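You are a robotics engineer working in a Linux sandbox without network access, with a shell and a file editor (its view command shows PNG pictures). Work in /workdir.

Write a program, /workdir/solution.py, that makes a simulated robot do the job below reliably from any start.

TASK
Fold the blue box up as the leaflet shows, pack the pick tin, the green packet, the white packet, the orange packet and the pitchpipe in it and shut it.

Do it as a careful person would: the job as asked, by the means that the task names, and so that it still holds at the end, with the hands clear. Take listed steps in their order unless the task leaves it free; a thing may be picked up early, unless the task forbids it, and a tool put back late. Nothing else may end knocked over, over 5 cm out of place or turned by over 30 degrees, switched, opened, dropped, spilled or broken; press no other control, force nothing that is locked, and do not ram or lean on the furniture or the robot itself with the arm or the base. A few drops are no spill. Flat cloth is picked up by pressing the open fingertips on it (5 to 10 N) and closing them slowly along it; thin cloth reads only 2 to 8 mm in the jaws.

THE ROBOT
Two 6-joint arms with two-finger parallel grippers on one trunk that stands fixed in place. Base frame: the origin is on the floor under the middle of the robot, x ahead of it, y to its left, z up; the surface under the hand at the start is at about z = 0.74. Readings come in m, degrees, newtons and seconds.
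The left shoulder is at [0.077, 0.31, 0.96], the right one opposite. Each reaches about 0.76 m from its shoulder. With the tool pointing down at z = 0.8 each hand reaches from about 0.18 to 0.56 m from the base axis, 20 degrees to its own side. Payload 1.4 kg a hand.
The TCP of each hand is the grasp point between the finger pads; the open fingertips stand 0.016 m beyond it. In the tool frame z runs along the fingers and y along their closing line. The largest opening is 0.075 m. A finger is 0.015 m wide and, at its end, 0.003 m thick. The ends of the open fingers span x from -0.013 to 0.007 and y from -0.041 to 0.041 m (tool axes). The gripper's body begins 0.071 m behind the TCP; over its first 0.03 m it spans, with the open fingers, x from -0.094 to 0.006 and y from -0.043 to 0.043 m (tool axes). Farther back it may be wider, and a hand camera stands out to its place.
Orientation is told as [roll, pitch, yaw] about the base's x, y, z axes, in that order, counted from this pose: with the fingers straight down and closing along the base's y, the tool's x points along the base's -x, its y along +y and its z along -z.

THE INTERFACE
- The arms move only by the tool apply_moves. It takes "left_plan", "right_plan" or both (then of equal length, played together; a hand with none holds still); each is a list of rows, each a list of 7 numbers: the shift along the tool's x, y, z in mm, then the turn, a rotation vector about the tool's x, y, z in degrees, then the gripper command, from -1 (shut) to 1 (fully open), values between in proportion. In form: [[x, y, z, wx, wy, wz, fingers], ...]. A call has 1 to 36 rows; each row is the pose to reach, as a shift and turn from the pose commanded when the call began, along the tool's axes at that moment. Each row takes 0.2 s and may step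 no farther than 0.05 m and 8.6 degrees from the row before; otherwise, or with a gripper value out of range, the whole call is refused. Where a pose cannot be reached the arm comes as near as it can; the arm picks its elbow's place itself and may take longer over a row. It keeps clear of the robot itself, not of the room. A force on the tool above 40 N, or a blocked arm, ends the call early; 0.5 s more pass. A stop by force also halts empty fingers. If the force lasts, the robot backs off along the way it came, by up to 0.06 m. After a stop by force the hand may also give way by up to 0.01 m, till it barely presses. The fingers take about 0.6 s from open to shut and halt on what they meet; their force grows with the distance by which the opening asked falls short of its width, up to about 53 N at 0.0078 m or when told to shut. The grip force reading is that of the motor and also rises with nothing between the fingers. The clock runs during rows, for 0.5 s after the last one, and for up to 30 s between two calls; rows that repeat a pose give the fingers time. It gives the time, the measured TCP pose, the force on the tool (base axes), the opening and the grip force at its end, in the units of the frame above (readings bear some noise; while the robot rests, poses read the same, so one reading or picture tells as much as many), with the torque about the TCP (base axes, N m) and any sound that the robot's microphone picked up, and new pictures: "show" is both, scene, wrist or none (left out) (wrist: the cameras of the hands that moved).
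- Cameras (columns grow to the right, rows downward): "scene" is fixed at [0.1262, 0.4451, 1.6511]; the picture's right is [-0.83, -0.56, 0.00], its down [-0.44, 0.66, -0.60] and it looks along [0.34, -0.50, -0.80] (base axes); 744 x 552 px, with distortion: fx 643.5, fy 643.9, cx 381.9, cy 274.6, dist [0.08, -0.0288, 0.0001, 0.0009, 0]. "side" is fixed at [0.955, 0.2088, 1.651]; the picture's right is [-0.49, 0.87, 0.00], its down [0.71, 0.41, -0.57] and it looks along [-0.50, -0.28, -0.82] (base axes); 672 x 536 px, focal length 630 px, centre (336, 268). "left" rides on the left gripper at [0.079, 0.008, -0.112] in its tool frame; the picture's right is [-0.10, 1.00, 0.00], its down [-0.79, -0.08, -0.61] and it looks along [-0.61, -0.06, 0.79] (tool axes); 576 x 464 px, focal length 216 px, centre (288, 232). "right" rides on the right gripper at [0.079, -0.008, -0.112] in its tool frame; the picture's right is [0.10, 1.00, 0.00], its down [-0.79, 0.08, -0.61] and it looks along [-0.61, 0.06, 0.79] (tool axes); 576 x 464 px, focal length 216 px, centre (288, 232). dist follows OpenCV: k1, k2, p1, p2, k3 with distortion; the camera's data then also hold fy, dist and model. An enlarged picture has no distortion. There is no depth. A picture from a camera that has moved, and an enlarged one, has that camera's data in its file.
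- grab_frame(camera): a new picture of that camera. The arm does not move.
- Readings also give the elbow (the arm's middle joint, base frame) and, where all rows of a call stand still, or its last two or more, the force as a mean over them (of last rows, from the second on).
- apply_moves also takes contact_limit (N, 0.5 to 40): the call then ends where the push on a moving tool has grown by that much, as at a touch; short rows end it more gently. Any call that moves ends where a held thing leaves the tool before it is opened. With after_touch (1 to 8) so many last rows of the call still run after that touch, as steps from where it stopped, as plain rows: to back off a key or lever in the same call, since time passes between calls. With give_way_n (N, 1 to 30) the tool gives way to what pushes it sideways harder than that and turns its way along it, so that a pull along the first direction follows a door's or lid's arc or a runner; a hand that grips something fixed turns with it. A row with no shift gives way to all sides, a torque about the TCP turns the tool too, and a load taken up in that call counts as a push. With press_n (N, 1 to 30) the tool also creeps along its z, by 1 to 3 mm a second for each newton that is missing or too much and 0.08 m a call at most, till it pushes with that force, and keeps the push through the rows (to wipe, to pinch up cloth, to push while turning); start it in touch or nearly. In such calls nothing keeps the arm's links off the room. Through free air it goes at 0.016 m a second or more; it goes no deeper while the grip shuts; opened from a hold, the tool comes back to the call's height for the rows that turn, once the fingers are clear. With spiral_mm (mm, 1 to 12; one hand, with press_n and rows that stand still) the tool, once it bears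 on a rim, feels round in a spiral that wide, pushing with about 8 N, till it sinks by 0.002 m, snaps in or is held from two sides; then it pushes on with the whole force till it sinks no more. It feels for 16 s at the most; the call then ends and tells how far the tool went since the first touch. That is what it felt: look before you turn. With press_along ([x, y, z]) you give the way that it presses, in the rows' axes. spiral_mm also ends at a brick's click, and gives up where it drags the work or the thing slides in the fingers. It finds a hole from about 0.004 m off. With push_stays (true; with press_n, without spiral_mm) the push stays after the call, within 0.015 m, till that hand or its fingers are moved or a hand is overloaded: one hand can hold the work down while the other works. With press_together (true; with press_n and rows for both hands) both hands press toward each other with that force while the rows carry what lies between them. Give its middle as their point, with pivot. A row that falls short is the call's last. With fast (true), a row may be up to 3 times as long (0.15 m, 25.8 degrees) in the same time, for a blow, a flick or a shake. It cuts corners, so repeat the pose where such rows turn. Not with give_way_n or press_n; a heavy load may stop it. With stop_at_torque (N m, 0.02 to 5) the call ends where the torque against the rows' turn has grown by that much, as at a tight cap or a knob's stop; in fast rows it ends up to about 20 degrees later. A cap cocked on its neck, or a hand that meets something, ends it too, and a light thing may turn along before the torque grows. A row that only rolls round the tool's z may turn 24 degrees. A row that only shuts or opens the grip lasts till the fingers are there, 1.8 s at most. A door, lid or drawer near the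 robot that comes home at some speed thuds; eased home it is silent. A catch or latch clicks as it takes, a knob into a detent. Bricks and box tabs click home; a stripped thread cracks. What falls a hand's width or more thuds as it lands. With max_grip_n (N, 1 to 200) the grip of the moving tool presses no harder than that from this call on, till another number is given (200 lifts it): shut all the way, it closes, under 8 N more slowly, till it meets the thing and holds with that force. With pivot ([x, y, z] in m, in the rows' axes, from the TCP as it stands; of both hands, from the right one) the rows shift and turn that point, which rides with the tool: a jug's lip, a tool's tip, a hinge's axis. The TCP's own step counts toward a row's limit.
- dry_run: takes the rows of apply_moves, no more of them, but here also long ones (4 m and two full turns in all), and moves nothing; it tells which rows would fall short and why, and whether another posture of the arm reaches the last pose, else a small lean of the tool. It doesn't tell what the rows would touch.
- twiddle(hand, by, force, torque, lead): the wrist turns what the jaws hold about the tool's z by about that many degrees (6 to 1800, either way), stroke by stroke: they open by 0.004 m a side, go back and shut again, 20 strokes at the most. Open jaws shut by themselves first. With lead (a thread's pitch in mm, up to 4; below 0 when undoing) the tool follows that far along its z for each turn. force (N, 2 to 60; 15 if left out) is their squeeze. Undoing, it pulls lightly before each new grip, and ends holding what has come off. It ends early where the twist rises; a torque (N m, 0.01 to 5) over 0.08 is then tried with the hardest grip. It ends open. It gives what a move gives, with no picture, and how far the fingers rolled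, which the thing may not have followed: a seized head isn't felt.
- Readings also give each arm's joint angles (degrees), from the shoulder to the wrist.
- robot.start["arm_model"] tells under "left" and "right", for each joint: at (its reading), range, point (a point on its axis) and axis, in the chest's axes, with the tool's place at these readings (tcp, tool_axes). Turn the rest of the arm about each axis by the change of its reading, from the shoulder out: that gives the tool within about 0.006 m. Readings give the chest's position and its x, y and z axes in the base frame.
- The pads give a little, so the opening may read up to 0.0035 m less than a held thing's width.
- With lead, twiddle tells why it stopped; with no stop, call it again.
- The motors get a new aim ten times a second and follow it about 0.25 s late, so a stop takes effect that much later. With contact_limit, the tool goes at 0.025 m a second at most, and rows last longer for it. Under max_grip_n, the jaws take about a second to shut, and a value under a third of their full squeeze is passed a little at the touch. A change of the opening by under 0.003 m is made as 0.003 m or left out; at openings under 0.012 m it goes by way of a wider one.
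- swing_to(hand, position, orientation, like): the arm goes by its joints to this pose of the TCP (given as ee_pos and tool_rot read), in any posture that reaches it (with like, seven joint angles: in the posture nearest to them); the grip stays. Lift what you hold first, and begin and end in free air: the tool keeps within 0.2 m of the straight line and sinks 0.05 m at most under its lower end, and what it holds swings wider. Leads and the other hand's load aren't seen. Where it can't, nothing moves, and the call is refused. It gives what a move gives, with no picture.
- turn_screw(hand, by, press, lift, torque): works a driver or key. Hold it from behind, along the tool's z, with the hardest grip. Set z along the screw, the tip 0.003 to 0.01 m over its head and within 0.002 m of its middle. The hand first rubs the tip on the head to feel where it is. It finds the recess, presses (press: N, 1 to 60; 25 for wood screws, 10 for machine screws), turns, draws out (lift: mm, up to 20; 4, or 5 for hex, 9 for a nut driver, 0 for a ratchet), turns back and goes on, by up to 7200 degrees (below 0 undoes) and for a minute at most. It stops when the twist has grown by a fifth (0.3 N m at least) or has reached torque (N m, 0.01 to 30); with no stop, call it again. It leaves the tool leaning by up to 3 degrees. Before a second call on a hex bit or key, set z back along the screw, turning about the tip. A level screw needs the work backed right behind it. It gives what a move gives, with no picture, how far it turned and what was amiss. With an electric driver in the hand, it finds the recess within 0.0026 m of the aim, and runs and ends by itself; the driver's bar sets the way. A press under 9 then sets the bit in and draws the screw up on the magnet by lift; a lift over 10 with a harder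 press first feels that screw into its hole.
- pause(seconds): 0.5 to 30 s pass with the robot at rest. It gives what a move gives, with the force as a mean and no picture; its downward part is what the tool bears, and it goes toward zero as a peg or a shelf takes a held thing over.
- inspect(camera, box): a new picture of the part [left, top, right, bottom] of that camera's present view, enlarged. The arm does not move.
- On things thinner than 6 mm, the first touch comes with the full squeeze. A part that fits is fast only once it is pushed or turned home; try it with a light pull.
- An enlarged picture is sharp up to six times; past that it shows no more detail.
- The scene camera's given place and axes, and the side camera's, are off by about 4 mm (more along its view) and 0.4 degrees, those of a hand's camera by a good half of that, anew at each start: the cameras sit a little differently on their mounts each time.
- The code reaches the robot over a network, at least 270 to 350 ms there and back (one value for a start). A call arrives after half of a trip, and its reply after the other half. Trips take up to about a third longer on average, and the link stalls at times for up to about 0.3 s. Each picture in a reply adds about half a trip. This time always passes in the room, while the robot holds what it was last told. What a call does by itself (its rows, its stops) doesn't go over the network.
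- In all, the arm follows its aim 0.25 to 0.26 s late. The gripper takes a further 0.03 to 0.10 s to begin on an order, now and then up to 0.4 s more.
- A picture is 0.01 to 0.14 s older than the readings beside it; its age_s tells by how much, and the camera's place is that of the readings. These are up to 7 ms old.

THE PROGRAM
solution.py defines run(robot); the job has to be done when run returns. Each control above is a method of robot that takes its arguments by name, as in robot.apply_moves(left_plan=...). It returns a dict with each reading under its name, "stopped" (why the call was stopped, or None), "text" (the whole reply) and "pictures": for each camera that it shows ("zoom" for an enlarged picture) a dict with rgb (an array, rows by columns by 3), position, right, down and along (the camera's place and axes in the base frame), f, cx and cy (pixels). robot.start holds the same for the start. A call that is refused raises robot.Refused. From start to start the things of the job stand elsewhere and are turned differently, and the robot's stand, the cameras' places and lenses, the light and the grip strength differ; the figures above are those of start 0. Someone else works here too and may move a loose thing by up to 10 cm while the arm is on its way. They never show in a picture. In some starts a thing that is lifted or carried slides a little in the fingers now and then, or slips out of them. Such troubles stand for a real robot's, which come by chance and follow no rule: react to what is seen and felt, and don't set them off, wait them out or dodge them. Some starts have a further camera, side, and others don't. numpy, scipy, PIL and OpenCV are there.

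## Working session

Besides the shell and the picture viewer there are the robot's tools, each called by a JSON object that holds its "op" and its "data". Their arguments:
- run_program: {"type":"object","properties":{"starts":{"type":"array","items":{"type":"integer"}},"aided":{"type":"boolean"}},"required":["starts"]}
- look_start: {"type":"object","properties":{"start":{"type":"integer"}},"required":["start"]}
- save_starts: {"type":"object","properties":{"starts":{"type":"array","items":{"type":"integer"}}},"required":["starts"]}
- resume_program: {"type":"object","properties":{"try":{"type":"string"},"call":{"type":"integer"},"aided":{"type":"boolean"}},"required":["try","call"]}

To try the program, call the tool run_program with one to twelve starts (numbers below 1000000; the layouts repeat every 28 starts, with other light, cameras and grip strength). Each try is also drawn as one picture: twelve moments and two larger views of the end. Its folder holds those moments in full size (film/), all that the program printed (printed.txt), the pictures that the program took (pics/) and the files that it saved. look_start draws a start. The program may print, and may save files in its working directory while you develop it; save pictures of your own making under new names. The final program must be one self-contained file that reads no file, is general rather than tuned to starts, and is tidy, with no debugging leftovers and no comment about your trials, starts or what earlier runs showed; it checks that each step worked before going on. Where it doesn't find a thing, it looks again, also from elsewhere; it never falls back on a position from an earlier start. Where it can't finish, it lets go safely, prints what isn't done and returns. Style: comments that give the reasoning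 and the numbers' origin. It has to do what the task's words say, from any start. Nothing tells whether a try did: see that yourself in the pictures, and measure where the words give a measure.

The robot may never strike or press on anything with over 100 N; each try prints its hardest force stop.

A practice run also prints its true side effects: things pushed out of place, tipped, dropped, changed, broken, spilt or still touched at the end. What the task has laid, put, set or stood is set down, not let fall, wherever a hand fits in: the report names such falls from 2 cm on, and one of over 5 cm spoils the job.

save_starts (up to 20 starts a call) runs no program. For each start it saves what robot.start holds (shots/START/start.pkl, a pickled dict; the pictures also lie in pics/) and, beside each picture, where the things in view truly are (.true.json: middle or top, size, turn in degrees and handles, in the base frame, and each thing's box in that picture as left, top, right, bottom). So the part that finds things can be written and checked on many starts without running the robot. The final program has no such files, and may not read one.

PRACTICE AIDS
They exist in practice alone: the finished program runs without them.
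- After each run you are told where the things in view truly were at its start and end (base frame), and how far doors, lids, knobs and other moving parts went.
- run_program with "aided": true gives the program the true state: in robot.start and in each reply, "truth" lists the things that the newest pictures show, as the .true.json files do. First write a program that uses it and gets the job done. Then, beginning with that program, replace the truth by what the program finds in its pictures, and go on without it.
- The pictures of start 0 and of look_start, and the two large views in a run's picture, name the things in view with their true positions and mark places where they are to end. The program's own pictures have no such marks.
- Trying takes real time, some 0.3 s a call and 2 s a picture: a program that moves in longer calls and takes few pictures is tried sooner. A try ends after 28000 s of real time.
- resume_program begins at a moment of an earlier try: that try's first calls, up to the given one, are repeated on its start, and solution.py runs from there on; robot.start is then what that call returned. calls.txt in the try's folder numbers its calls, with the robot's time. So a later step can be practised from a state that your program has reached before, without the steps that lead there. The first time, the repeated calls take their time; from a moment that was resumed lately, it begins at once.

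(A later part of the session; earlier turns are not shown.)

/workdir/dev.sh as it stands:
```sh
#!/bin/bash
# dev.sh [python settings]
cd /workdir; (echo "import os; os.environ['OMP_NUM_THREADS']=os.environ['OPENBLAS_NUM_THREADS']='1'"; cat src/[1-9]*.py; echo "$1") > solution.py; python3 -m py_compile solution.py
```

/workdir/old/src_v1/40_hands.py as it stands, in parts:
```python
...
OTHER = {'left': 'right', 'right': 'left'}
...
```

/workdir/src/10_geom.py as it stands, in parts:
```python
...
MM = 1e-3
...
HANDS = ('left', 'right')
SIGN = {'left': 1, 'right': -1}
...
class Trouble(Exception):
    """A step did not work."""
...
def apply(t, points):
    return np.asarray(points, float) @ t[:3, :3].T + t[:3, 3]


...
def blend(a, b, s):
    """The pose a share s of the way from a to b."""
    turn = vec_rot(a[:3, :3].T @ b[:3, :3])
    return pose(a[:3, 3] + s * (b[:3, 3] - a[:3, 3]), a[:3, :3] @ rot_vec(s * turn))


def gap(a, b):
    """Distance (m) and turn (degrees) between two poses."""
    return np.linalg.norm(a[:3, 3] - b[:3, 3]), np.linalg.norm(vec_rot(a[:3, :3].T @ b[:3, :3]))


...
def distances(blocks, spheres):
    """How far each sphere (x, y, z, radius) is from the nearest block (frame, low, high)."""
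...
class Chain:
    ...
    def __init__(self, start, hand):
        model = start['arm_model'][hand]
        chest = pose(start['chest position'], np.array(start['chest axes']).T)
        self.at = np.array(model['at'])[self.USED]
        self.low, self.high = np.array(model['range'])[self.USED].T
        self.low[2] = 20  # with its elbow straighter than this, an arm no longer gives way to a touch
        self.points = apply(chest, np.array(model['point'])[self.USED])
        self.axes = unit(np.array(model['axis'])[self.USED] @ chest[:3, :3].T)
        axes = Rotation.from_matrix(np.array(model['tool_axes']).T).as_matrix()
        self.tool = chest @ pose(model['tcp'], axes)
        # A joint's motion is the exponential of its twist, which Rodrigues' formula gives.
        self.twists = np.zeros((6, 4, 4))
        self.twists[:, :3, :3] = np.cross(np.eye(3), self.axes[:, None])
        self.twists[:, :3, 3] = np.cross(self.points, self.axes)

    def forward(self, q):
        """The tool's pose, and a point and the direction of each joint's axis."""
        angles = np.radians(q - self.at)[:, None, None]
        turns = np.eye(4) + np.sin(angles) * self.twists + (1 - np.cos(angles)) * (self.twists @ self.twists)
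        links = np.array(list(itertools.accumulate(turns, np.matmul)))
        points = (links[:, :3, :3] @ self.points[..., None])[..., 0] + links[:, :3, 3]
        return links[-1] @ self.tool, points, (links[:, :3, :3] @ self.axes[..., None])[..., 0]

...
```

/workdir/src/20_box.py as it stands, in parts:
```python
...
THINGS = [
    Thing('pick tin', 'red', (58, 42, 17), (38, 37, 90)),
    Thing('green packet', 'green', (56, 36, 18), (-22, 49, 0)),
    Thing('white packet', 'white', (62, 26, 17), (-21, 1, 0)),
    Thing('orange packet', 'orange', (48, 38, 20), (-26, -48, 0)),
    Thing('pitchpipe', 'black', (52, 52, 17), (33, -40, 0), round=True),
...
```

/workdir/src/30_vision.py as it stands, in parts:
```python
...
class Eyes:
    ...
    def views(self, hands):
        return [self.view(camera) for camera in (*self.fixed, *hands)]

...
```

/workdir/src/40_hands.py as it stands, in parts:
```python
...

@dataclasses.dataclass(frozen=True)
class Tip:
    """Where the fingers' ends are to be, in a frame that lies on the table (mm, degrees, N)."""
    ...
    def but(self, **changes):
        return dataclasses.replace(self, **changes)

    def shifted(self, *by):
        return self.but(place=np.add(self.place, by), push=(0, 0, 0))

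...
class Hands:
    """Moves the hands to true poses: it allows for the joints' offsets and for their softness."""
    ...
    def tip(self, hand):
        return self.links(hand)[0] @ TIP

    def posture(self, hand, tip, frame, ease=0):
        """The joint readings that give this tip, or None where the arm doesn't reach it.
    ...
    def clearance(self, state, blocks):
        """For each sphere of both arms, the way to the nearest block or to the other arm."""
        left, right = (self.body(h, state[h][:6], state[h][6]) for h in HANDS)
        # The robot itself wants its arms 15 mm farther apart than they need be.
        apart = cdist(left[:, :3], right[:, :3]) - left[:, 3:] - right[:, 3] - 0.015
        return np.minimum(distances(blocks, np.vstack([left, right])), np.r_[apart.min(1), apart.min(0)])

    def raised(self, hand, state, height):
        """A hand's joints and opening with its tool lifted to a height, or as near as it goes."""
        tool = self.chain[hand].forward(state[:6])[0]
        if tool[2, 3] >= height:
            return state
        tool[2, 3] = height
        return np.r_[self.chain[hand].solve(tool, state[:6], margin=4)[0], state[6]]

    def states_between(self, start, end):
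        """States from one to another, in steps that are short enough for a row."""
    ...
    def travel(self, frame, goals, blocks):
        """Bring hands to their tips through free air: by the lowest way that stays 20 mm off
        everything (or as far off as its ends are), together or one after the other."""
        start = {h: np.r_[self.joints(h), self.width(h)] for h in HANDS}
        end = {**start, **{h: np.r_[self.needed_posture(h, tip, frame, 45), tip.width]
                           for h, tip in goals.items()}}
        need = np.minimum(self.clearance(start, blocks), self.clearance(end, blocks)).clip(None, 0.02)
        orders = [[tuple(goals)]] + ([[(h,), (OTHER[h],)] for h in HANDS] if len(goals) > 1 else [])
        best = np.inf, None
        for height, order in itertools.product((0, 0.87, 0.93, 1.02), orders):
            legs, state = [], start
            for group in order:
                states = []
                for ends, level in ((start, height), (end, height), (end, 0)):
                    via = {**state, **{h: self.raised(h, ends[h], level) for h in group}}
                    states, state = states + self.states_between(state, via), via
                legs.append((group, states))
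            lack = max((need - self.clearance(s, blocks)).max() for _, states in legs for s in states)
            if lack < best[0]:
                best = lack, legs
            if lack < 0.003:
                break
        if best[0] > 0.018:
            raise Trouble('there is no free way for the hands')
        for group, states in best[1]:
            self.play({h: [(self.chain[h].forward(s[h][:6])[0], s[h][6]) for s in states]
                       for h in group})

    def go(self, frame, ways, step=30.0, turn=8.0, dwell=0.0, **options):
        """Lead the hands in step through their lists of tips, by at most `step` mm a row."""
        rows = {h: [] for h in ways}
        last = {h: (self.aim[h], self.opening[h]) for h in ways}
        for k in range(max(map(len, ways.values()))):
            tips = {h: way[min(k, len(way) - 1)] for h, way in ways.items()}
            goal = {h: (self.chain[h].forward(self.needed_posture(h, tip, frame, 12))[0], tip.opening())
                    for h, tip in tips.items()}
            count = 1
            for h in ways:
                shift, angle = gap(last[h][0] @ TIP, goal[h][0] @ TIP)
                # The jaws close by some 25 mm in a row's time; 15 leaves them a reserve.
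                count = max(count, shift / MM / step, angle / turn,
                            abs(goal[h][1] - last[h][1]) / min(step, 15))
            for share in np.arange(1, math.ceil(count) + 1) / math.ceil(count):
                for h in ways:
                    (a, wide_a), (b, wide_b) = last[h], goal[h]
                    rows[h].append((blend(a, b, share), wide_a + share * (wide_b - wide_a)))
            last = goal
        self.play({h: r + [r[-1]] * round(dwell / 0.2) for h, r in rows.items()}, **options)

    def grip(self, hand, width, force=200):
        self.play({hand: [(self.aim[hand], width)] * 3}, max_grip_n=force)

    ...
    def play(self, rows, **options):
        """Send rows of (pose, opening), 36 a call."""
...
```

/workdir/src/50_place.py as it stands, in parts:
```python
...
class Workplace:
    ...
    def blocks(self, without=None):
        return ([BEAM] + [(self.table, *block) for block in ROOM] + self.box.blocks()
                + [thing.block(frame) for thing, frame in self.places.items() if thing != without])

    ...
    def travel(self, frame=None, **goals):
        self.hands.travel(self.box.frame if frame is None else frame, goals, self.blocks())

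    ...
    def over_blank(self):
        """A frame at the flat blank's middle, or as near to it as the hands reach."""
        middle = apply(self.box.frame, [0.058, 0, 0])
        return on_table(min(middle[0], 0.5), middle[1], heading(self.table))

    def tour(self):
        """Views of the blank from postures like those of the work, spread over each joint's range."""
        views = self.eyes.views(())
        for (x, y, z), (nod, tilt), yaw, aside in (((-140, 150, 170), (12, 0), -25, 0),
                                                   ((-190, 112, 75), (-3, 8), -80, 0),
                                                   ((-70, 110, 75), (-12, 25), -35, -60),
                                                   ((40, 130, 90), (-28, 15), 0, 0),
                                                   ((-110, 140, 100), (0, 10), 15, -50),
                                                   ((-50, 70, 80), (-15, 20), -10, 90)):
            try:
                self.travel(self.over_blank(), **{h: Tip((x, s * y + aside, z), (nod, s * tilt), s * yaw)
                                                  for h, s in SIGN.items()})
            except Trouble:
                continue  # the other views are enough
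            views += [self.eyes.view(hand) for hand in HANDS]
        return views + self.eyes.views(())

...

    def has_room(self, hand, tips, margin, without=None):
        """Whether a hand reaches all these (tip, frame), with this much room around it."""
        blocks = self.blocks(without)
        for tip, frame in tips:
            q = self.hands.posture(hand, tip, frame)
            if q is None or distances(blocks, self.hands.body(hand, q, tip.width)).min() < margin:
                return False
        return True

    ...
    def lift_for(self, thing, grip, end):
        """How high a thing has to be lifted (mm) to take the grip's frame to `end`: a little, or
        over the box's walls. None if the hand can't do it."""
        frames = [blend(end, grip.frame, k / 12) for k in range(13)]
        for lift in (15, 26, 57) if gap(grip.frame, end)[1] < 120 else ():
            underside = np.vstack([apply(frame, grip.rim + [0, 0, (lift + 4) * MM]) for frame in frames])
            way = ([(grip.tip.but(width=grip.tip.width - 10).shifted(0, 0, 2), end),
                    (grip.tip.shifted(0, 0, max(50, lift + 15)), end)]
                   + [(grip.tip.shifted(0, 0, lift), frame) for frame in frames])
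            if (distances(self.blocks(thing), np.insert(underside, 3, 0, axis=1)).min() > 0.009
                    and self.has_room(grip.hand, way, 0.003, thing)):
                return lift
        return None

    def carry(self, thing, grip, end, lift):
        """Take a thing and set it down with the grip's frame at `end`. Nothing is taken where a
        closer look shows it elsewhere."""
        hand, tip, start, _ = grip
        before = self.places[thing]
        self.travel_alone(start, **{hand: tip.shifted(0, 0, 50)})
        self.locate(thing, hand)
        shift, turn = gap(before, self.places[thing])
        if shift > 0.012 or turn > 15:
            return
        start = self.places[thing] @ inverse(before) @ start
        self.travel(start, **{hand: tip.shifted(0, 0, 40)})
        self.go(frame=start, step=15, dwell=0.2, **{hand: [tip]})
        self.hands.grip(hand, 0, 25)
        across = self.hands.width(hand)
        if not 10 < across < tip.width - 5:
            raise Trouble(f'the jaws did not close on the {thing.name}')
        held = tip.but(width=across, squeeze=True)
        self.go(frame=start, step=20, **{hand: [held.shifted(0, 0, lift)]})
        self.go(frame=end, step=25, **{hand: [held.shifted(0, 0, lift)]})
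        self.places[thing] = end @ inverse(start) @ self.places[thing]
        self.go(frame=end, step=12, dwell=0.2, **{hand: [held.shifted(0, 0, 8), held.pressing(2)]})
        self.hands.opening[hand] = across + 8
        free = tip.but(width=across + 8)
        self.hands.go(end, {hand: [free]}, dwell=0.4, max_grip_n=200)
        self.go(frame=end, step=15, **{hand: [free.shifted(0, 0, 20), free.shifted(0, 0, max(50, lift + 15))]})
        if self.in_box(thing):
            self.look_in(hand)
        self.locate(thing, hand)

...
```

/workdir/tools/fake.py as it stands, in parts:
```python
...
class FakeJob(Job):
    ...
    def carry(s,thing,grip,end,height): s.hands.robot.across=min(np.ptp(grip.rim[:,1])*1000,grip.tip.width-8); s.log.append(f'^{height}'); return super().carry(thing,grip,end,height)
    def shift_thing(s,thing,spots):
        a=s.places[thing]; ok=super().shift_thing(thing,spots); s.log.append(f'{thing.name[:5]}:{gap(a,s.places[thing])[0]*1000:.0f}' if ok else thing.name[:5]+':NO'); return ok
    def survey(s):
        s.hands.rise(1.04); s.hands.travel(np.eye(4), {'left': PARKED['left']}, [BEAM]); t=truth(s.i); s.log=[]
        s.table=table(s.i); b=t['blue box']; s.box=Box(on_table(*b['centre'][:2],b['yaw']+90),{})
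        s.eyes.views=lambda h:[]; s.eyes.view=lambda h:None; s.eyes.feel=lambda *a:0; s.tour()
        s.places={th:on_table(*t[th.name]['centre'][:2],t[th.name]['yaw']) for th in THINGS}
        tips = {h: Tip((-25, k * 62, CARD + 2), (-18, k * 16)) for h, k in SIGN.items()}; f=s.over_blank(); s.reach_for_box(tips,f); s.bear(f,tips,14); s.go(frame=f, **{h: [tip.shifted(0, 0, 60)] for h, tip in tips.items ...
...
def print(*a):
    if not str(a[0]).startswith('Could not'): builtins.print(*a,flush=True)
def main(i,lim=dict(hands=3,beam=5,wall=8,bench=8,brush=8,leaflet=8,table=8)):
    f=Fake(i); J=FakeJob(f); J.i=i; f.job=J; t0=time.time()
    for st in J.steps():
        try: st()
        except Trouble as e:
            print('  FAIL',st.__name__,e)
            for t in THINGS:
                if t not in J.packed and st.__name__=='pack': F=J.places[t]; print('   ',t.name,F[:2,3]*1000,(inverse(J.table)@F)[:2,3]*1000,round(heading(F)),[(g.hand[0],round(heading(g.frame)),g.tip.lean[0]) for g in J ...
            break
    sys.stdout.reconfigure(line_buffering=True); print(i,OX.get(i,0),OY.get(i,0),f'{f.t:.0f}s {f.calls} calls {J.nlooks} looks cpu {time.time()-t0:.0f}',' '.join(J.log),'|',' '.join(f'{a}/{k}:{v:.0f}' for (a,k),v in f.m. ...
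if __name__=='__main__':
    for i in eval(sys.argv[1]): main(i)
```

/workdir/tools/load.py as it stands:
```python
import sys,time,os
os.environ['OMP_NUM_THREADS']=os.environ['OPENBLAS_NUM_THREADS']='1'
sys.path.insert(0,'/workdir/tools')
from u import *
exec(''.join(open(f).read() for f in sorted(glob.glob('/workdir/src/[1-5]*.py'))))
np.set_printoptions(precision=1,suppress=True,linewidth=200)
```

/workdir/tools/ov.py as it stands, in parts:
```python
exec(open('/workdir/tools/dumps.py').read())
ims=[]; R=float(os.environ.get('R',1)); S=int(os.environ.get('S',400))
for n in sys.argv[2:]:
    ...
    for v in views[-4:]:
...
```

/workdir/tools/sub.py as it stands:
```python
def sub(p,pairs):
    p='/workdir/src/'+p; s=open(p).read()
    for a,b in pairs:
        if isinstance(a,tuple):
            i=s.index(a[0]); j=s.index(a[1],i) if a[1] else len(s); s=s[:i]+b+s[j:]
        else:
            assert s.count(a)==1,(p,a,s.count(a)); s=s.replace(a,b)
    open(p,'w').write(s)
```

```bash
cd /workdir && cat /tmp/f1.txt /tmp/f2.txt | cut -c1-260
```

```text
  FAIL pack could not pack all five things
    green packet [400. 112.] [160. 547.] 97 [('r', 97, -28), ('r', 97, -18), ('r', 112, -28), ('r', 112, -18), ('r', 127, -28), ('r', 127, -18), ('r', 157, 5), ('r', 172, 18)]
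    white packet [370. 199.] [130. 634.] 78 [('l', 78, -38), ('l', 78, -38), ('r', 78, -48), ('r', 78, -48), ('r', 78, -48), ('r', 78, -38), ('r', 78, -38), ('r', 78, -38)]
    orange packet [ 446. -323.] [206. 112.] 163 [('r', -122, -8), ('r', -122, 5), ('r', -122, 5), ('r', -107, -28), ('r', -107, -28), ('r', -107, -28), ('r', -107, -18), ('r', -107, -18)]
    pitchpipe [ 589. -294.] [349. 141.] -115 [('r', -115, -8), ('r', -115, -8), ('r', -115, 5), ('r', -115, 5), ('r', -115, 18), ('r', -100, -28), ('r', -100, -18), ('r', -100, -8)]
0 0 0 653s 307 calls 55 looks cpu 77 ^26 pick :247 ^57 green:NO ^15 green:89 green:NO ^15 green:40 green:NO ^15 green:20 green:NO ^15 green:0 green:NO ^15 green:0 green:NO ^15 green:0 green:NO ^15 green:0 green:NO ^15 green:0 green:NO ^15 green:0 green:NO ^15 
  FAIL pack could not pack all five things
    green packet [413.  44.] [223. 529.] -139 [('l', -94, -48), ('l', -79, -18), ('l', -79, -18), ('l', -79, -8), ('l', -79, -8), ('l', -79, -8), ('l', -79, 5), ('l', -64, -18)]
    white packet [363. 104.] [173. 589.] -158 [('l', -98, 18), ('l', -83, 18), ('l', -83, 18), ('l', -83, 18), ('l', -68, 5), ('l', -68, 18), ('l', -68, 18), ('l', -68, 18)]
    orange packet [ 582. -375.] [392. 110.] -44 [('r', -44, -48), ('r', -44, -48), ('r', -44, -48), ('r', -44, -38), ('r', -44, -38), ('r', -44, -38), ('r', -44, -28), ('r', -44, -28)]
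    pitchpipe [ 342. -407.] [152.  78.] 11 [('r', 11, -38), ('r', 11, -28), ('r', 11, -18), ('r', 11, -18), ('r', 11, -8), ('r', 11, -8), ('r', 11, 5), ('r', 11, 5)]
1 -0.05 -0.05 669s 317 calls 55 looks cpu 66 ^15 white:72 ^26 pick :161 ^57 green:NO ^15 green:57 green:NO ^15 green:20 green:NO ^15 green:57 green:NO ^15 green:0 green:NO ^15 green:0 green:NO ^15 green:0 green:NO ^15 green:0 green:NO ^15 green:0 green:NO ^15 
  FAIL pack could not pack all five things
    green packet [378.  58.] [ 88. 543.] 90 [('l', 90, 18), ('r', 90, -48), ('r', 90, -38), ('r', 90, -38), ('r', 90, -38), ('r', 90, -28), ('r', 90, -28), ('r', 90, -28)]
    white packet [659.  78.] [369. 563.] -165 [('l', -60, -38), ('l', -45, -48), ('l', -45, -48), ('l', -45, -48), ('l', -45, -38), ('l', -45, -38), ('l', -30, -48), ('l', -30, -48)]
    orange packet [ 352. -345.] [ 62. 140.] -32 [('r', -32, -48), ('r', -32, -48), ('r', -32, -48), ('r', -32, -38), ('r', -32, -38), ('r', -32, -38), ('r', -32, -28), ('r', -32, -28)]
    pitchpipe [ 517. -411.] [227.  74.] 57 [('r', 57, 5), ('r', 57, 18), ('r', 57, 18), ('r', 72, 18), ('r', 72, 18), ('r', 87, 18), ('r', 87, 18), ('r', 87, 18)]
2 0.05 -0.05 711s 334 calls 55 looks cpu 80 ^15 pick :126 ^15 green:45 ^15 white:40 ^15 pick :100 ^57 green:NO ^15 green:20 green:NO ^15 green:28 green:NO ^15 green:0 green:NO ^15 green:0 green:NO ^15 green:0 green:NO ^15 green:0 green:NO ^15 green:0 green:NO 
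  FAIL pack could not pack all five things
    green packet [412. 109.] [122. 544.] 36 [('l', 36, -48), ('l', 36, -38), ('l', 36, -38), ('l', 36, -28), ('l', 36, -28), ('l', 36, -28), ('l', 36, -18), ('l', 36, -18)]
    white packet [630. 113.] [340. 548.] 21 [('l', 21, -48), ('l', 21, -48), ('l', 21, -48), ('l', 21, -38), ('l', 21, -38), ('l', 21, -28), ('l', 36, -48), ('l', 36, -48)]
    orange packet [ 384. -336.] [94. 99.] 118 [('r', 118, 5), ('r', 118, 5), ('r', 118, 18), ('r', 118, 18), ('r', 118, 18), ('r', -122, -8), ('r', -122, -8), ('r', -107, -38)]
    pitchpipe [ 737. -280.] [447. 155.] 22 [('r', 22, -48), ('r', 22, -48), ('r', 37, -48), ('r', -23, -48), ('r', -23, -48), ('r', -8, -48), ('r', -8, -48), ('r', -8, -48)]
3 0.05 0 666s 316 calls 55 looks cpu 76 ^15 white:45 ^15 pick :122 ^57 green:NO ^15 green:45 green:NO ^15 green:28 green:NO ^15 green:20 green:NO ^15 green:0 green:NO ^15 green:0 green:NO ^15 green:0 green:NO ^15 green:0 green:NO ^15 green:0 green:NO ^15 green
  FAIL pack could not pack all five things
    green packet [465.  66.] [225. 501.] 96 [('r', 96, -48), ('r', 96, -38), ('r', 96, -38), ('r', 96, -38), ('r', 96, -28), ('r', 96, -28), ('r', 96, -18), ('r', 96, -18)]
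    white packet [426. 125.] [186. 560.] -156 [('l', -81, 5), ('l', -81, 5), ('l', -81, 5), ('l', -81, 18), ('l', -66, -8), ('l', -66, 5), ('l', -66, 5), ('l', -66, 5)]
    orange packet [ 357. -264.] [117. 171.] 94 [('r', 94, -28), ('r', 94, -28), ('r', 94, -28), ('r', 94, -18), ('r', 94, -18), ('r', 94, -18), ('r', 94, -8), ('r', 94, -8)]
    pitchpipe [ 432. -356.] [192.  79.] 138 [('r', -117, -28), ('r', -117, -18), ('r', -102, -48), ('r', -102, -38), ('r', -102, -38), ('r', -102, -38), ('r', -102, -28), ('r', -102, -28)]
4 0 0 663s 307 calls 55 looks cpu 62 ^15 pick :100 ^57 green:NO ^15 green:40 green:NO ^26 green:108 green:NO ^15 green:0 green:NO ^15 green:0 green:NO ^15 green:0 green:NO ^15 green:0 green:NO ^15 green:0 green:NO ^15 green:0 green:NO ^15 green:0 green:NO ^15 
  FAIL pack could not pack all five things
    green packet [393. 102.] [153. 537.] -117 [('l', -86, -8), ('l', -86, -8), ('l', -86, -8), ('l', -86, 5), ('l', -86, 5), ('l', -86, 5), ('l', -86, 18), ('l', -71, -48)]
    white packet [400. 199.] [160. 634.] -169 [('l', -64, 5), ('l', -49, 18), ('l', 11, -48), ('l', 11, -38), ('r', 11, -48), ('l', 41, -48), ('r', 41, -48), ('l', 56, -48)]
    orange packet [ 450. -349.] [210.  86.] -139 [('r', -109, -38), ('r', -109, -28), ('r', -109, -28), ('r', -109, -28), ('r', -109, -18), ('r', -109, -18), ('r', -109, -18), ('r', -94, -38)]
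    pitchpipe [ 604. -327.] [364. 108.] 1 [('r', 1, -38), ('r', 1, -38), ('r', 1, -38), ('r', 1, -28), ('r', 1, -28), ('r', 1, -28), ('r', 1, -18), ('r', 1, -18)]
5 0 0 651s 308 calls 55 looks cpu 76 ^26 pick :141 ^57 green:NO ^15 green:134 green:NO ^15 green:63 green:NO ^15 green:28 green:NO ^15 green:20 green:NO ^15 green:0 green:NO ^15 green:0 green:NO ^15 green:0 green:NO ^15 green:0 green:NO ^15 green:0 green:NO ^1
  FAIL pack could not pack all five things
    green packet [381. 100.] [141. 535.] -135 [('l', -90, -8), ('l', -90, -8), ('l', -90, -8), ('l', -90, 5), ('l', -75, -48), ('l', -75, -38), ('l', -75, -38), ('l', -75, -28)]
    white packet [643. 102.] [403. 537.] -63 [('l', -63, -48), ('l', -63, -48), ('l', -63, -48), ('l', -63, -38), ('l', -48, -48), ('l', -48, -48), ('l', -48, -48), ('l', -48, -38)]
    orange packet [ 361. -266.] [121. 169.] 174 [('r', -126, 18), ('r', -111, -8), ('r', -111, -8), ('r', -111, 5), ('r', -111, 5), ('r', -111, 5), ('r', -111, 18), ('r', -111, 18)]
    pitchpipe [ 332. -346.] [92. 89.] -138 [('r', -123, -8), ('r', -108, -38), ('r', -108, -28), ('r', -108, -28), ('r', -108, -28), ('r', -108, -18), ('r', -108, -18), ('r', -108, -18)]
6 0 0 684s 325 calls 55 looks cpu 75 ^15 green:60 ^15 white:40 ^15 pick :170 ^57 green:NO ^15 green:45 green:NO ^15 green:20 green:NO ^15 green:0 green:NO ^15 green:0 green:NO ^15 green:0 green:NO ^15 green:0 green:NO ^15 green:0 green:NO ^15 green:0 green:NO 
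  FAIL pack could not pack all five things
    green packet [399.  60.] [159. 595.] -178 []
    orange packet [ 371. -473.] [131.  62.] -128 [('r', -128, -38), ('r', -128, -38), ('r', -128, -28), ('r', -113, -48), ('r', -113, -48), ('r', -113, -48), ('r', -113, -38), ('r', -113, -38)]
    pitchpipe [ 546. -388.] [306. 147.] -28 [('r', -28, -48), ('r', -28, -48), ('r', -28, -48), ('r', -28, -38), ('r', -28, -38), ('r', -28, -38), ('r', -28, -28), ('r', -28, -28)]
7 0 -0.1 719s 336 calls 55 looks cpu 68 ^15 pick :80 ^26 green:200 ^26 white:141 ^57 green:NO ^15 green:82 green:NO ^15 green:45 green:NO ^15 green:20 green:NO ^15 green:20 green:NO ^15 green:0 green:NO ^15 green:0 green:NO ^15 green:0 green:NO ^15 green:0 gre
  FAIL pack could not pack all five things
    green packet [378.  79.] [188. 564.] -30 [('l', -30, -48), ('l', -30, -48), ('l', -30, -38), ('l', -30, -38), ('l', -30, -38), ('l', -30, -28), ('l', -30, -28), ('l', -30, -28)]
    white packet [533. 121.] [343. 606.] 152 [('l', -88, 5), ('l', -73, 5), ('l', -58, -8), ('l', -58, -8), ('l', -43, -18), ('l', -43, -18), ('l', -43, -8), ('l', -43, -8)]
    orange packet [ 415. -332.] [225. 153.] 127 [('r', -128, 5), ('r', -128, 5), ('r', -128, 18), ('r', -128, 18), ('r', -113, -28), ('r', -113, -18), ('r', -113, -18), ('r', -113, -18)]
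    pitchpipe [ 535. -394.] [345.  91.] 1 [('r', 1, -48), ('r', 1, -48), ('r', 1, -48), ('r', 1, -38), ('r', 1, -38), ('r', 1, -38), ('r', 1, -28), ('r', 1, -28)]
14 -0.05 -0.05 673s 316 calls 55 looks cpu 74 ^15 white:100 ^15 pick :146 ^57 green:NO ^15 green:45 green:NO ^15 green:20 green:NO ^15 green:0 green:NO ^15 green:0 green:NO ^15 green:0 green:NO ^15 green:0 green:NO ^15 green:0 green:NO ^15 green:0 green:NO ^15
  FAIL pack could not pack all five things
    green packet [405.  84.] [165. 569.] -45 [('l', -45, -48), ('l', -45, -48), ('l', -45, -38), ('l', -45, -38), ('l', -45, -28), ('l', -45, -28), ('l', -45, -28), ('l', -45, -18)]
    white packet [577. 132.] [337. 617.] 19 [('l', 19, -38), ('l', 19, -38), ('l', 19, -38), ('l', 19, -28), ('l', 19, -28), ('l', 19, -28), ('l', 19, -18), ('l', 19, -18)]
    orange packet [ 712. -263.] [472. 222.] 178 [('r', -2, -48), ('r', -2, -48), ('r', -2, -48), ('r', -2, -38), ('r', 13, -48), ('r', 13, -48), ('r', 13, -48), ('r', 13, -38)]
    pitchpipe [ 501. -411.] [261.  74.] -85 [('r', -85, -48), ('r', -85, -48), ('r', -85, -48), ('r', -85, -38), ('r', -85, -38), ('r', -85, -38), ('r', -85, -28), ('r', -85, -28)]
15 0 -0.05 670s 315 calls 55 looks cpu 74 ^15 white:60 ^57 green:NO ^26 green:204 green:NO ^15 green:45 green:NO ^15 green:20 green:NO ^15 green:20 green:NO ^15 green:0 green:NO ^15 green:0 green:NO ^15 green:0 green:NO ^15 green:0 green:NO ^15 green:0 green:N
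  FAIL pack could not pack all five things
    green packet [376. 106.] [136. 541.] -149 [('l', -89, -8), ('l', -89, 5), ('l', -74, -38), ('l', -74, -28), ('l', -74, -18), ('l', -74, -8), ('l', -74, 5), ('l', -59, -48)]
    white packet [566. 153.] [326. 588.] -135 [('l', -90, -8), ('l', -90, 5), ('l', -75, -8), ('l', -60, -18), ('l', -60, -8), ('l', -45, -28), ('l', -45, -28), ('l', -45, -18)]
    orange packet [ 436. -359.] [196.  76.] -164 [('r', -119, -18), ('r', -104, -38), ('r', -104, -38), ('r', -104, -38), ('r', -104, -28), ('r', -104, -28), ('r', -104, -28), ('r', -104, -18)]
    pitchpipe [ 509. -308.] [269. 127.] -82 [('r', -82, -28), ('r', -82, -28), ('r', -82, -28), ('r', -82, -18), ('r', -82, -18), ('r', -82, -18), ('r', -82, -8), ('r', -82, -8)]
16 0 0 677s 317 calls 55 looks cpu 82 ^15 pitch:45 ^57 pick :128 ^57 green:NO ^15 green:45 green:NO ^15 green:28 green:NO ^15 green:0 green:NO ^15 green:0 green:NO ^15 green:0 green:NO ^15 green:0 green:NO ^15 green:0 green:NO ^15 green:0 green:NO ^15 green:0 
  FAIL pack could not pack all five things
    green packet [381. 105.] [191. 540.] -119 [('l', -89, -8), ('l', -89, -8), ('l', -89, -8), ('l', -89, 5), ('l', -89, 5), ('l', -89, 5), ('l', -89, 18), ('l', -74, -8)]
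    white packet [607. 122.] [417. 557.] 132 [('l', -78, -28), ('l', -78, -18), ('l', -63, -38), ('l', -63, -38), ('l', -63, -28), ('l', -63, -28), ('l', -63, -18), ('l', -48, -48)]
    orange packet [ 522. -299.] [332. 136.] 145 [('r', -110, -18), ('r', -110, -18), ('r', -110, -8), ('r', -110, -8), ('r', -110, -8), ('r', -110, 5), ('r', -110, 5), ('r', -110, 5)]
    pitchpipe [ 382. -339.] [192.  96.] 65 [('r', 65, 5), ('r', 65, 5), ('r', 65, 18), ('r', 65, 18), ('r', 65, 18), ('r', 80, 5), ('r', 80, 5), ('r', 80, 18)]
17 -0.05 0 664s 316 calls 55 looks cpu 77 ^15 orang:20 ^15 pick :113 ^57 green:NO ^15 green:45 green:NO ^15 green:20 green:NO ^15 green:20 green:NO ^15 green:0 green:NO ^15 green:0 green:NO ^15 green:0 green:NO ^15 green:0 green:NO ^15 green:0 green:NO ^15 gre
  FAIL pack could not pack all five things
    green packet [386. 108.] [146. 543.] -6 [('l', -6, -48), ('l', -6, -48), ('l', -6, -48), ('l', -6, -38), ('l', -6, -38), ('l', -6, -38), ('l', -6, -28), ('l', -6, -28)]
    white packet [627. 116.] [387. 551.] 68 [('l', -82, -28), ('l', -67, -38), ('l', -67, -38), ('l', -67, -28), ('l', -52, -48), ('l', -52, -48), ('l', -52, -48), ('l', -52, -38)]
    orange packet [ 310. -282.] [ 70. 153.] 9 [('r', 9, -18), ('r', 9, -18), ('r', 9, -8), ('r', 9, -8), ('r', 9, -8), ('r', 9, 5), ('r', 9, 5), ('r', 9, 5)]
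    pitchpipe [ 471. -353.] [231.  82.] 143 [('r', -112, -28), ('r', -112, -28), ('r', -112, -28), ('r', -112, -18), ('r', -112, -18), ('r', -97, -38), ('r', -97, -38), ('r', -97, -38)]
18 0 0 688s 325 calls 55 looks cpu 74 ^15 white:28 ^15 orang:60 ^15 pick :89 ^57 green:NO ^15 green:72 green:NO ^15 green:28 green:NO ^15 green:20 green:NO ^15 green:0 green:NO ^15 green:0 green:NO ^15 green:0 green:NO ^15 green:0 green:NO ^15 green:0 green:NO
  FAIL pack could not pack all five things
    green packet [403.  97.] [163. 532.] 107 [('r', 107, -48), ('r', 107, -38), ('r', 107, -38), ('r', 107, -28), ('r', 107, -28), ('r', 107, -28), ('r', 107, -18), ('r', 107, -18)]
    white packet [526. 176.] [286. 611.] -154 [('l', -79, 5), ('l', -79, 5), ('l', -79, 18), ('l', -64, -8), ('l', -64, 5), ('l', -64, 5), ('l', -49, -8), ('l', -49, 5)]
    orange packet [ 447. -359.] [207.  76.] -178 [('r', -118, -28), ('r', -118, -18), ('r', -103, -48), ('r', -103, -38), ('r', -103, -38), ('r', -103, -38), ('r', -103, -28), ('r', -103, -28)]
    pitchpipe [ 549. -357.] [309.  78.] -147 [('r', -117, -18), ('r', -102, -28), ('r', -102, -28), ('r', -102, -18), ('r', -102, -18), ('r', -87, -38), ('r', -87, -28), ('r', -87, -28)]
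19 0 0 649s 307 calls 55 looks cpu 74 ^26 pick :253 ^57 green:NO ^15 green:45 green:NO ^15 green:20 green:NO ^15 green:0 green:NO ^15 green:0 green:NO ^15 green:0 green:NO ^15 green:0 green:NO ^15 green:0 green:NO ^15 green:0 green:NO ^15 green:0 green:NO ^15 
  FAIL pack could not pack all five things
    green packet [398. 102.] [158. 537.] 37 [('l', 37, -28), ('l', 37, -28), ('l', 37, -28), ('l', 37, -18), ('l', 37, -18), ('l', 37, -18), ('l', 37, -8), ('l', 37, -8)]
    white packet [669. 127.] [429. 562.] 93 [('l', -57, -38), ('l', -42, -48), ('l', -42, -48), ('l', -42, -48), ('l', -42, -38), ('l', -42, -38), ('l', -27, -48), ('l', -27, -48)]
    orange packet [ 323. -283.] [ 83. 152.] 78 [('r', 78, -18), ('r', 78, -18), ('r', 78, -18), ('r', 78, -8), ('r', 78, -8), ('r', 78, -8), ('r', 78, 5), ('r', 78, 5)]
    pitchpipe [ 409. -353.] [169.  82.] -73 [('r', -73, -48), ('r', -73, -48), ('r', -73, -48), ('r', -73, -38), ('r', -73, -38), ('r', -73, -38), ('r', -73, -28), ('r', -73, -28)]
21 0 0 667s 316 calls 55 looks cpu 78 ^15 green:152 ^57 green:NO ^15 green:102 green:NO ^15 green:45 green:NO ^15 green:20 green:NO ^15 green:20 green:NO ^15 green:0 green:NO ^15 green:0 green:NO ^15 green:0 green:NO ^15 green:0 green:NO ^15 green:0 green:NO ^
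```

```bash
cd /workdir && pkill -f fake.py; python3 - <<'E'
exec(open('tools/sub.py').read())
sub('50_place.py',[
(("        frames = [blend(end, grip.frame, k / 12)","    def carry(self"),'''        hand, tip, start, rim = grip
        down = tip.but(width=tip.width - 10).shifted(0, 0, 2)
        if gap(start, end)[1] > 120 or not self.has_room(hand, [(down, end)], -0.001, thing):
            return None
        frames = [blend(end, start, k / 12) for k in range(13)]
        for lift in (15, 26, 57):
            underside = np.vstack([apply(frame, rim + [0, 0, (lift + 4) * MM]) for frame in frames])
            way = [(down.shifted(0, 0, max(50, lift + 15)), end)]
            way += [(down.shifted(0, 0, lift), frame) for frame in frames]
            if (distances(self.blocks(thing), np.insert(underside, 3, 0, axis=1)).min() > 0.009
                    and self.has_room(hand, way, 0.005, thing)):
                return lift
        return None

'''),
])
s=open('tools/fake.py').read()
i=s.index("            for t in THINGS:\n                if t not in J.packed"); j=s.index("            break\n")
s=s[:i]+s[j:]
s=s.replace("def shift_thing(s,thing,spots):\n","def shift_thing(s,thing,spots):\n        if len(s.log)>22: raise Trouble('loop')\n").replace("' '.join(J.log)","' '.join(J.log)[:150]").replace("thing.name[:5]","thing.name[:2]")
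open('tools/fake.py','w').write(s)
E
cat > tools/fakeall.sh <<'E'
#!/bin/bash
cd /workdir; (timeout 500 python3 tools/fake.py "${1:-[0,1,2,3,4,5,6,7,8,9,10,11,13]}" > /tmp/f1.txt 2>&1 & timeout 500 python3 tools/fake.py "${2:-list(range(14,20))+list(range(21,28))}" > /tmp/f2.txt 2>&1; wait); cat /tmp/f1.txt /tmp/f2.txt | sed 's/ calls.*cpu//' | cut -c1-230
E
chmod +x tools/fakeall.sh; tools/fakeall.sh '[0,1,2]' '[3,7,8]'
```

```text
0 0 0 564s 209 6 ^57 ^15 gr:171 ^57 ^15 wh:102 ^57 ^57 ^57 | 
1 -0.05 -0.05 569s 210 5 ^15 wh:72 ^26 pi:161 ^57 ^57 ^57 ^57 ^57 | tour*/wall:-1
  FAIL shut could not shut the lid
2 0.05 -0.05 582s 224 7 ^15 pi:126 ^15 gr:45 ^15 wh:40 ^15 pi:100 ^57 ^57 ^15 wh:261 ^57 ^57 ^57 | tour*/wall:-17 carry*/brush:2 sweep/ease left:-6
3 0.05 0 594s 227 7 ^15 wh:45 ^15 pi:122 ^57 ^57 ^15 wh:221 ^57 ^57 ^15 pi:301 ^57 | 
7 0 -0.1 628s 237 7 ^15 pi:80 ^26 gr:200 ^26 wh:141 ^57 ^57 ^15 wh:261 ^57 ^15 or:161 ^57 ^57 | carry*/bench:5 carry/bench:5 carry/brush:6 sweep/ease left:-6
8 0 -0.1 631s 237 8 ^15 pi:126 ^15 gr:72 ^15 pi:100 ^57 ^15 gr:209 ^57 ^15 wh:85 ^57 ^57 ^57 | sweep/ease left:-6
```

```bash
cd /workdir && python3 - <<'E'
exec(open('tools/sub.py').read())
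sub('10_geom.py',[("self.low[2] = 20","self.low[2] = 12")])
sub('50_place.py',[
("def has_room(self, hand, tips, margin, without=None):","def has_room(self, hand, tips, margin, without=None, ease=0):"),
("q = self.hands.posture(hand, tip, frame)\n            if q is None or","q = self.hands.posture(hand, tip, frame, ease)\n            if q is None or"),
(("            try:\n                self.travel(self.over_blank()","            except Trouble:\n                continue"),'''            tips = {h: Tip((x, s * y + aside, z), (nod, s * tilt), s * yaw) for h, s in SIGN.items()}
            if not all(self.has_room(h, [(tip, frame)], 0.015, ease=45) for h, tip in tips.items()):
                continue
            try:
                self.travel(frame, **tips)
'''),
("        views = self.eyes.views(())\n        for (x, y, z), (nod","        views, frame = self.eyes.views(()), self.over_blank()\n        for (x, y, z), (nod"),
])
s=open('tools/fake.py').read()
s=s.replace("s.eyes.view=lambda h:None; s.eyes.feel=lambda *a:0; s.tour()","s.eyes.view=lambda h:None; s.eyes.feel=lambda *a:0; s.log.append(f'T{len(s.tour())}')")
s=s.replace("    if not str(a[0]).startswith('Could not'): builtins.print(*a,flush=True)","    if a[0] not in SAID: builtins.print(*a,flush=True)\n    if str(a[0]).startswith('Could not'): SAID.add(a[0])\nSAID=set()")
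open('tools/fake.py','w').write(s)
E
tools/fakeall.sh
```

```text
0 0 0 564s 209 6 T12 ^57 ^15 gr:171 ^57 ^15 wh:102 ^57 ^57 ^57 | 
1 -0.05 -0.05 565s 208 5 T8 ^15 wh:72 ^26 pi:161 ^57 ^57 ^57 ^57 ^57 | 
Could not shut the lid (there is no free way for the hands); looking again.
  FAIL shut could not shut the lid
2 0.05 -0.05 579s 222 7 T8 ^15 pi:126 ^15 gr:45 ^15 wh:40 ^15 pi:100 ^57 ^57 ^15 wh:261 ^57 ^57 ^57 | sweep/ease left:-6
3 0.05 0 595s 227 7 T12 ^15 wh:45 ^15 pi:122 ^57 ^57 ^15 wh:221 ^57 ^57 ^15 pi:301 ^57 | 
4 0 0 563s 208 6 T12 ^15 pi:100 ^57 ^26 gr:215 ^57 ^57 ^57 ^57 | 
5 0 0 592s 228 8 T12 ^26 pi:141 ^57 ^15 gr:242 ^57 ^15 wh:102 ^57 ^15 or:128 ^57 ^57 | carry*/brush:4 carry/brush:4
6 0 0 597s 227 6 T12 ^15 gr:60 ^15 wh:40 ^15 pi:170 ^57 ^57 ^15 wh:260 ^57 ^57 ^57 | 
7 0 -0.1 629s 237 7 T12 ^15 pi:80 ^26 gr:200 ^26 wh:141 ^57 ^57 ^15 wh:261 ^57 ^15 or:161 ^57 ^57 | carry*/bench:5 carry/bench:5 carry/brush:6 sweep/ease left:-6
8 0 -0.1 630s 237 8 T12 ^15 pi:126 ^15 gr:72 ^15 pi:100 ^57 ^15 gr:209 ^57 ^15 wh:85 ^57 ^57 ^57 | sweep/ease left:-6
9 -0.05 -0.05 560s 210 4 T12 ^15 wh:60 ^57 ^57 ^57 ^15 or:146 ^57 ^57 | 
10 0 0 548s 201 5 T12 ^15 pi:80 ^57 ^57 ^57 ^57 ^57 | carry*/brush:7 carry/bench:3 carry/brush:7
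11 0 -0.05 568s 210 5 T12 ^26 pi:300 ^57 ^57 ^57 ^15 or:146 ^57 ^57 | carry/bench:8
13 0 -0.1 579s 208 5 T8 ^15 gr:20 ^57 ^15 gr:57 ^57 ^57 ^57 ^57 | carry*/brush:7 carry/brush:2 sweep/ease left:-6
14 -0.05 -0.05 583s 218 6 T12 ^15 wh:100 ^15 pi:146 ^57 ^15 gr:82 ^57 ^57 ^57 ^57 | carry*/brush:6 carry/brush:6
15 0 -0.05 581s 217 6 T12 ^15 wh:60 ^57 ^26 gr:310 ^57 ^57 ^15 or:301 ^57 ^57 | carry*/brush:6 carry/brush:6
16 0 0 576s 210 5 T12 ^15 pi:45 ^57 pi:128 ^57 ^57 ^57 ^57 ^57 | 
17 -0.05 0 563s 209 4 T12 ^15 or:20 ^15 pi:113 ^57 ^57 ^57 ^57 ^57 | 
18 0 0 589s 218 5 T12 ^15 wh:28 ^15 or:60 ^57 ^57 ^15 wh:241 ^57 ^57 ^57 | carry*/brush:4 carry/brush:5
19 0 0 555s 200 5 T12 ^57 ^15 gr:72 ^57 ^57 ^57 ^57 | 
21 0 0 572s 208 5 T8 ^15 gr:172 ^57 ^57 ^15 wh:283 ^57 ^57 ^57 | 
22 0 0 565s 210 5 T12 ^57 ^15 gr:224 ^57 ^57 ^26 or:301 ^57 ^57 | 
23 0.05 0 582s 219 7 T12 ^26 pi:310 ^57 ^26 gr:172 ^57 ^57 ^26 or:251 ^57 ^57 | 
24 0 0 588s 218 6 T12 ^15 or:63 ^26 pi:170 ^57 ^15 gr:122 ^57 ^57 ^57 ^57 | carry*/brush:6 carry/brush:1
25 0 -0.05 585s 219 5 T12 ^15 gr:40 ^15 wh:45 ^57 ^15 gr:234 ^57 ^57 ^57 ^57 | carry*/wall:5 carry/wall:5 carry/bench:7
Could not prise up the left wing (there is no free way for the hands); looking again.
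Could not shut the lid (there is no free way for the hands); looking again.
  FAIL shut could not shut the lid
26 0.05 -0.05 562s 220 8 T12 ^15 gr:57 ^15 pi:89 ^57 ^15 gr:100 ^57 ^15 wh:267 ^57 ^57 ^57 | carry*/brush:6 carry/brush:6 sweep/ease left:-6
27 -0.05 -0.1 590s 219 6 T12 ^57 ^15 gr:144 ^57 ^57 wh:80 ^57 ^15 or:102 ^57 ^57 | sweep/ease left:-6
```

```bash
cd /workdir && cat > /tmp/d1.py <<'E'
src=open('/workdir/tools/fake.py').read().replace("__name__=='__main__'","0")
exec(src)
code=open('/workdir/src/40_hands.py').read()
code=code.replace("            if lack < best[0]:","            if DBG: L=np.array([need - self.clearance(s, blocks) for _, states in legs for s in states]); k=np.unravel_index(L.argmax(),L.shape); DBG.append((height,order,round(lack*1000),k,L.shape,round(need[k[1]]*1000)))\n            if lack < best[0]:").replace("            raise Trouble('there is no free way","            builtins.print(*DBG[-12:],sep='\\n'); builtins.print({h:(np.round(start[h]),np.round(end[h]),np.round(self.tip(h)[:3,3],3)) for h in HANDS}); sys.exit()\n            raise Trouble('there is no free way")
DBG=[0]; exec(code); _np=Hands.needed_posture
main(26)
E
python3 /tmp/d1.py | sed 's/np.int64//g' | cut -c1-400
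```

```text
(0, [('left', 'right')], 19, ((9), (1)), (23, 152), 20)
(0, [('left',), ('right',)], 19, ((9), (1)), (38, 152), 20)
(0, [('right',), ('left',)], 66, ((16), (70)), (38, 152), 20)
(0.87, [('left', 'right')], 20, ((20), (76)), (24, 152), 20)
(0.87, [('left',), ('right',)], 20, ((35), (76)), (39, 152), 20)
(0.87, [('right',), ('left',)], 95, ((14), (70)), (39, 152), 20)
(0.93, [('left', 'right')], 24, ((2), (70)), (27, 152), 20)
(0.93, [('left',), ('right',)], 36, ((2), (70)), (43, 152), 20)
(0.93, [('right',), ('left',)], 97, ((15), (70)), (43, 152), 20)
(1.02, [('left', 'right')], 26, ((4), (70)), (29, 152), 20)
(1.02, [('left',), ('right',)], 51, ((3), (70)), (47, 152), 20)
(1.02, [('right',), ('left',)], 95, ((17), (70)), (47, 152), 20)
{'left': (array([ 55.,  53.,  60.,  58., 101.,  29.,  60.]), array([-21.,  -4.,  96.,  85.,  90., -56.,   0.]), array([ 0.3, -0.1,  0.8])), 'right': (array([ 19.,  44.,  71.,  39.,  93., -68.,  50.]), array([ 29.,  69.,  32.,  58., 103.,  32.,  72.]), array([ 0.6, -0.2,  0.9]))}
```

```bash
cd /workdir && python3 - <<'E'
exec(open('tools/sub.py').read())
sub('40_hands.py',[
(("        orders = [[tuple(goals)]]","    def go(self"),'''
        def leg(group, state):
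            """Ways for some hands at rising heights, each with the room that it lacks."""
            for height in (0, 0.87, 0.93, 1.02):
                states = [state]
                for ends, level in ((start, height), (end, height), (end, 0)):
                    via = {**state, **{h: self.raised(h, ends[h], level) for h in group}}
                    states += self.states_between(states[-1], via)
                yield max((need - self.clearance(s, blocks)).max() for s in states), group, states[1:]

        def route(order):
            legs = []
            for group in order:
                legs.append(first_free(leg(group, legs[-1][2][-1] if legs else start)))
            return max(lack for lack, _, _ in legs), legs

        orders = [[tuple(goals)]] + ([[(h,), (OTHER[h],)] for h in HANDS] if len(goals) > 1 else [])
        lack, legs = first_free(map(route, orders))
        if lack > 0.018:
            raise Trouble('there is no free way for the hands')
        for _, group, states in legs:
            self.play({h: [(self.chain[h].forward(s[h][:6])[0], s[h][6]) for s in states]
                       for h in group})

'''),
("@dataclasses.dataclass(frozen=True)\nclass Tip:",'''def first_free(ways):
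    """The first of some (lack of room, ...) that lacks next to none, or else the least bad one."""
    tried = []
    for way in ways:
        if way[0] < 0.003:
            return way
        tried.append(way)
    return min(tried, key=lambda way: way[0])


@dataclasses.dataclass(frozen=True)
class Tip:'''),
])
E
tools/fakeall.sh '[2]' '[26]'; ./dev.sh "STOP=None"
```

```text
2 0.05 -0.05 633s 236 6 T8 ^15 pi:126 ^15 gr:45 ^15 wh:40 ^15 pi:100 ^57 ^57 ^15 wh:261 ^57 ^57 ^57 | sweep/ease left:-6
26 0.05 -0.05 611s 231 7 T12 ^15 gr:57 ^15 pi:89 ^57 ^15 gr:100 ^57 ^15 wh:267 ^57 ^57 ^57 | carry*/brush:6 carry/brush:6 sweep/ease left:-6
```

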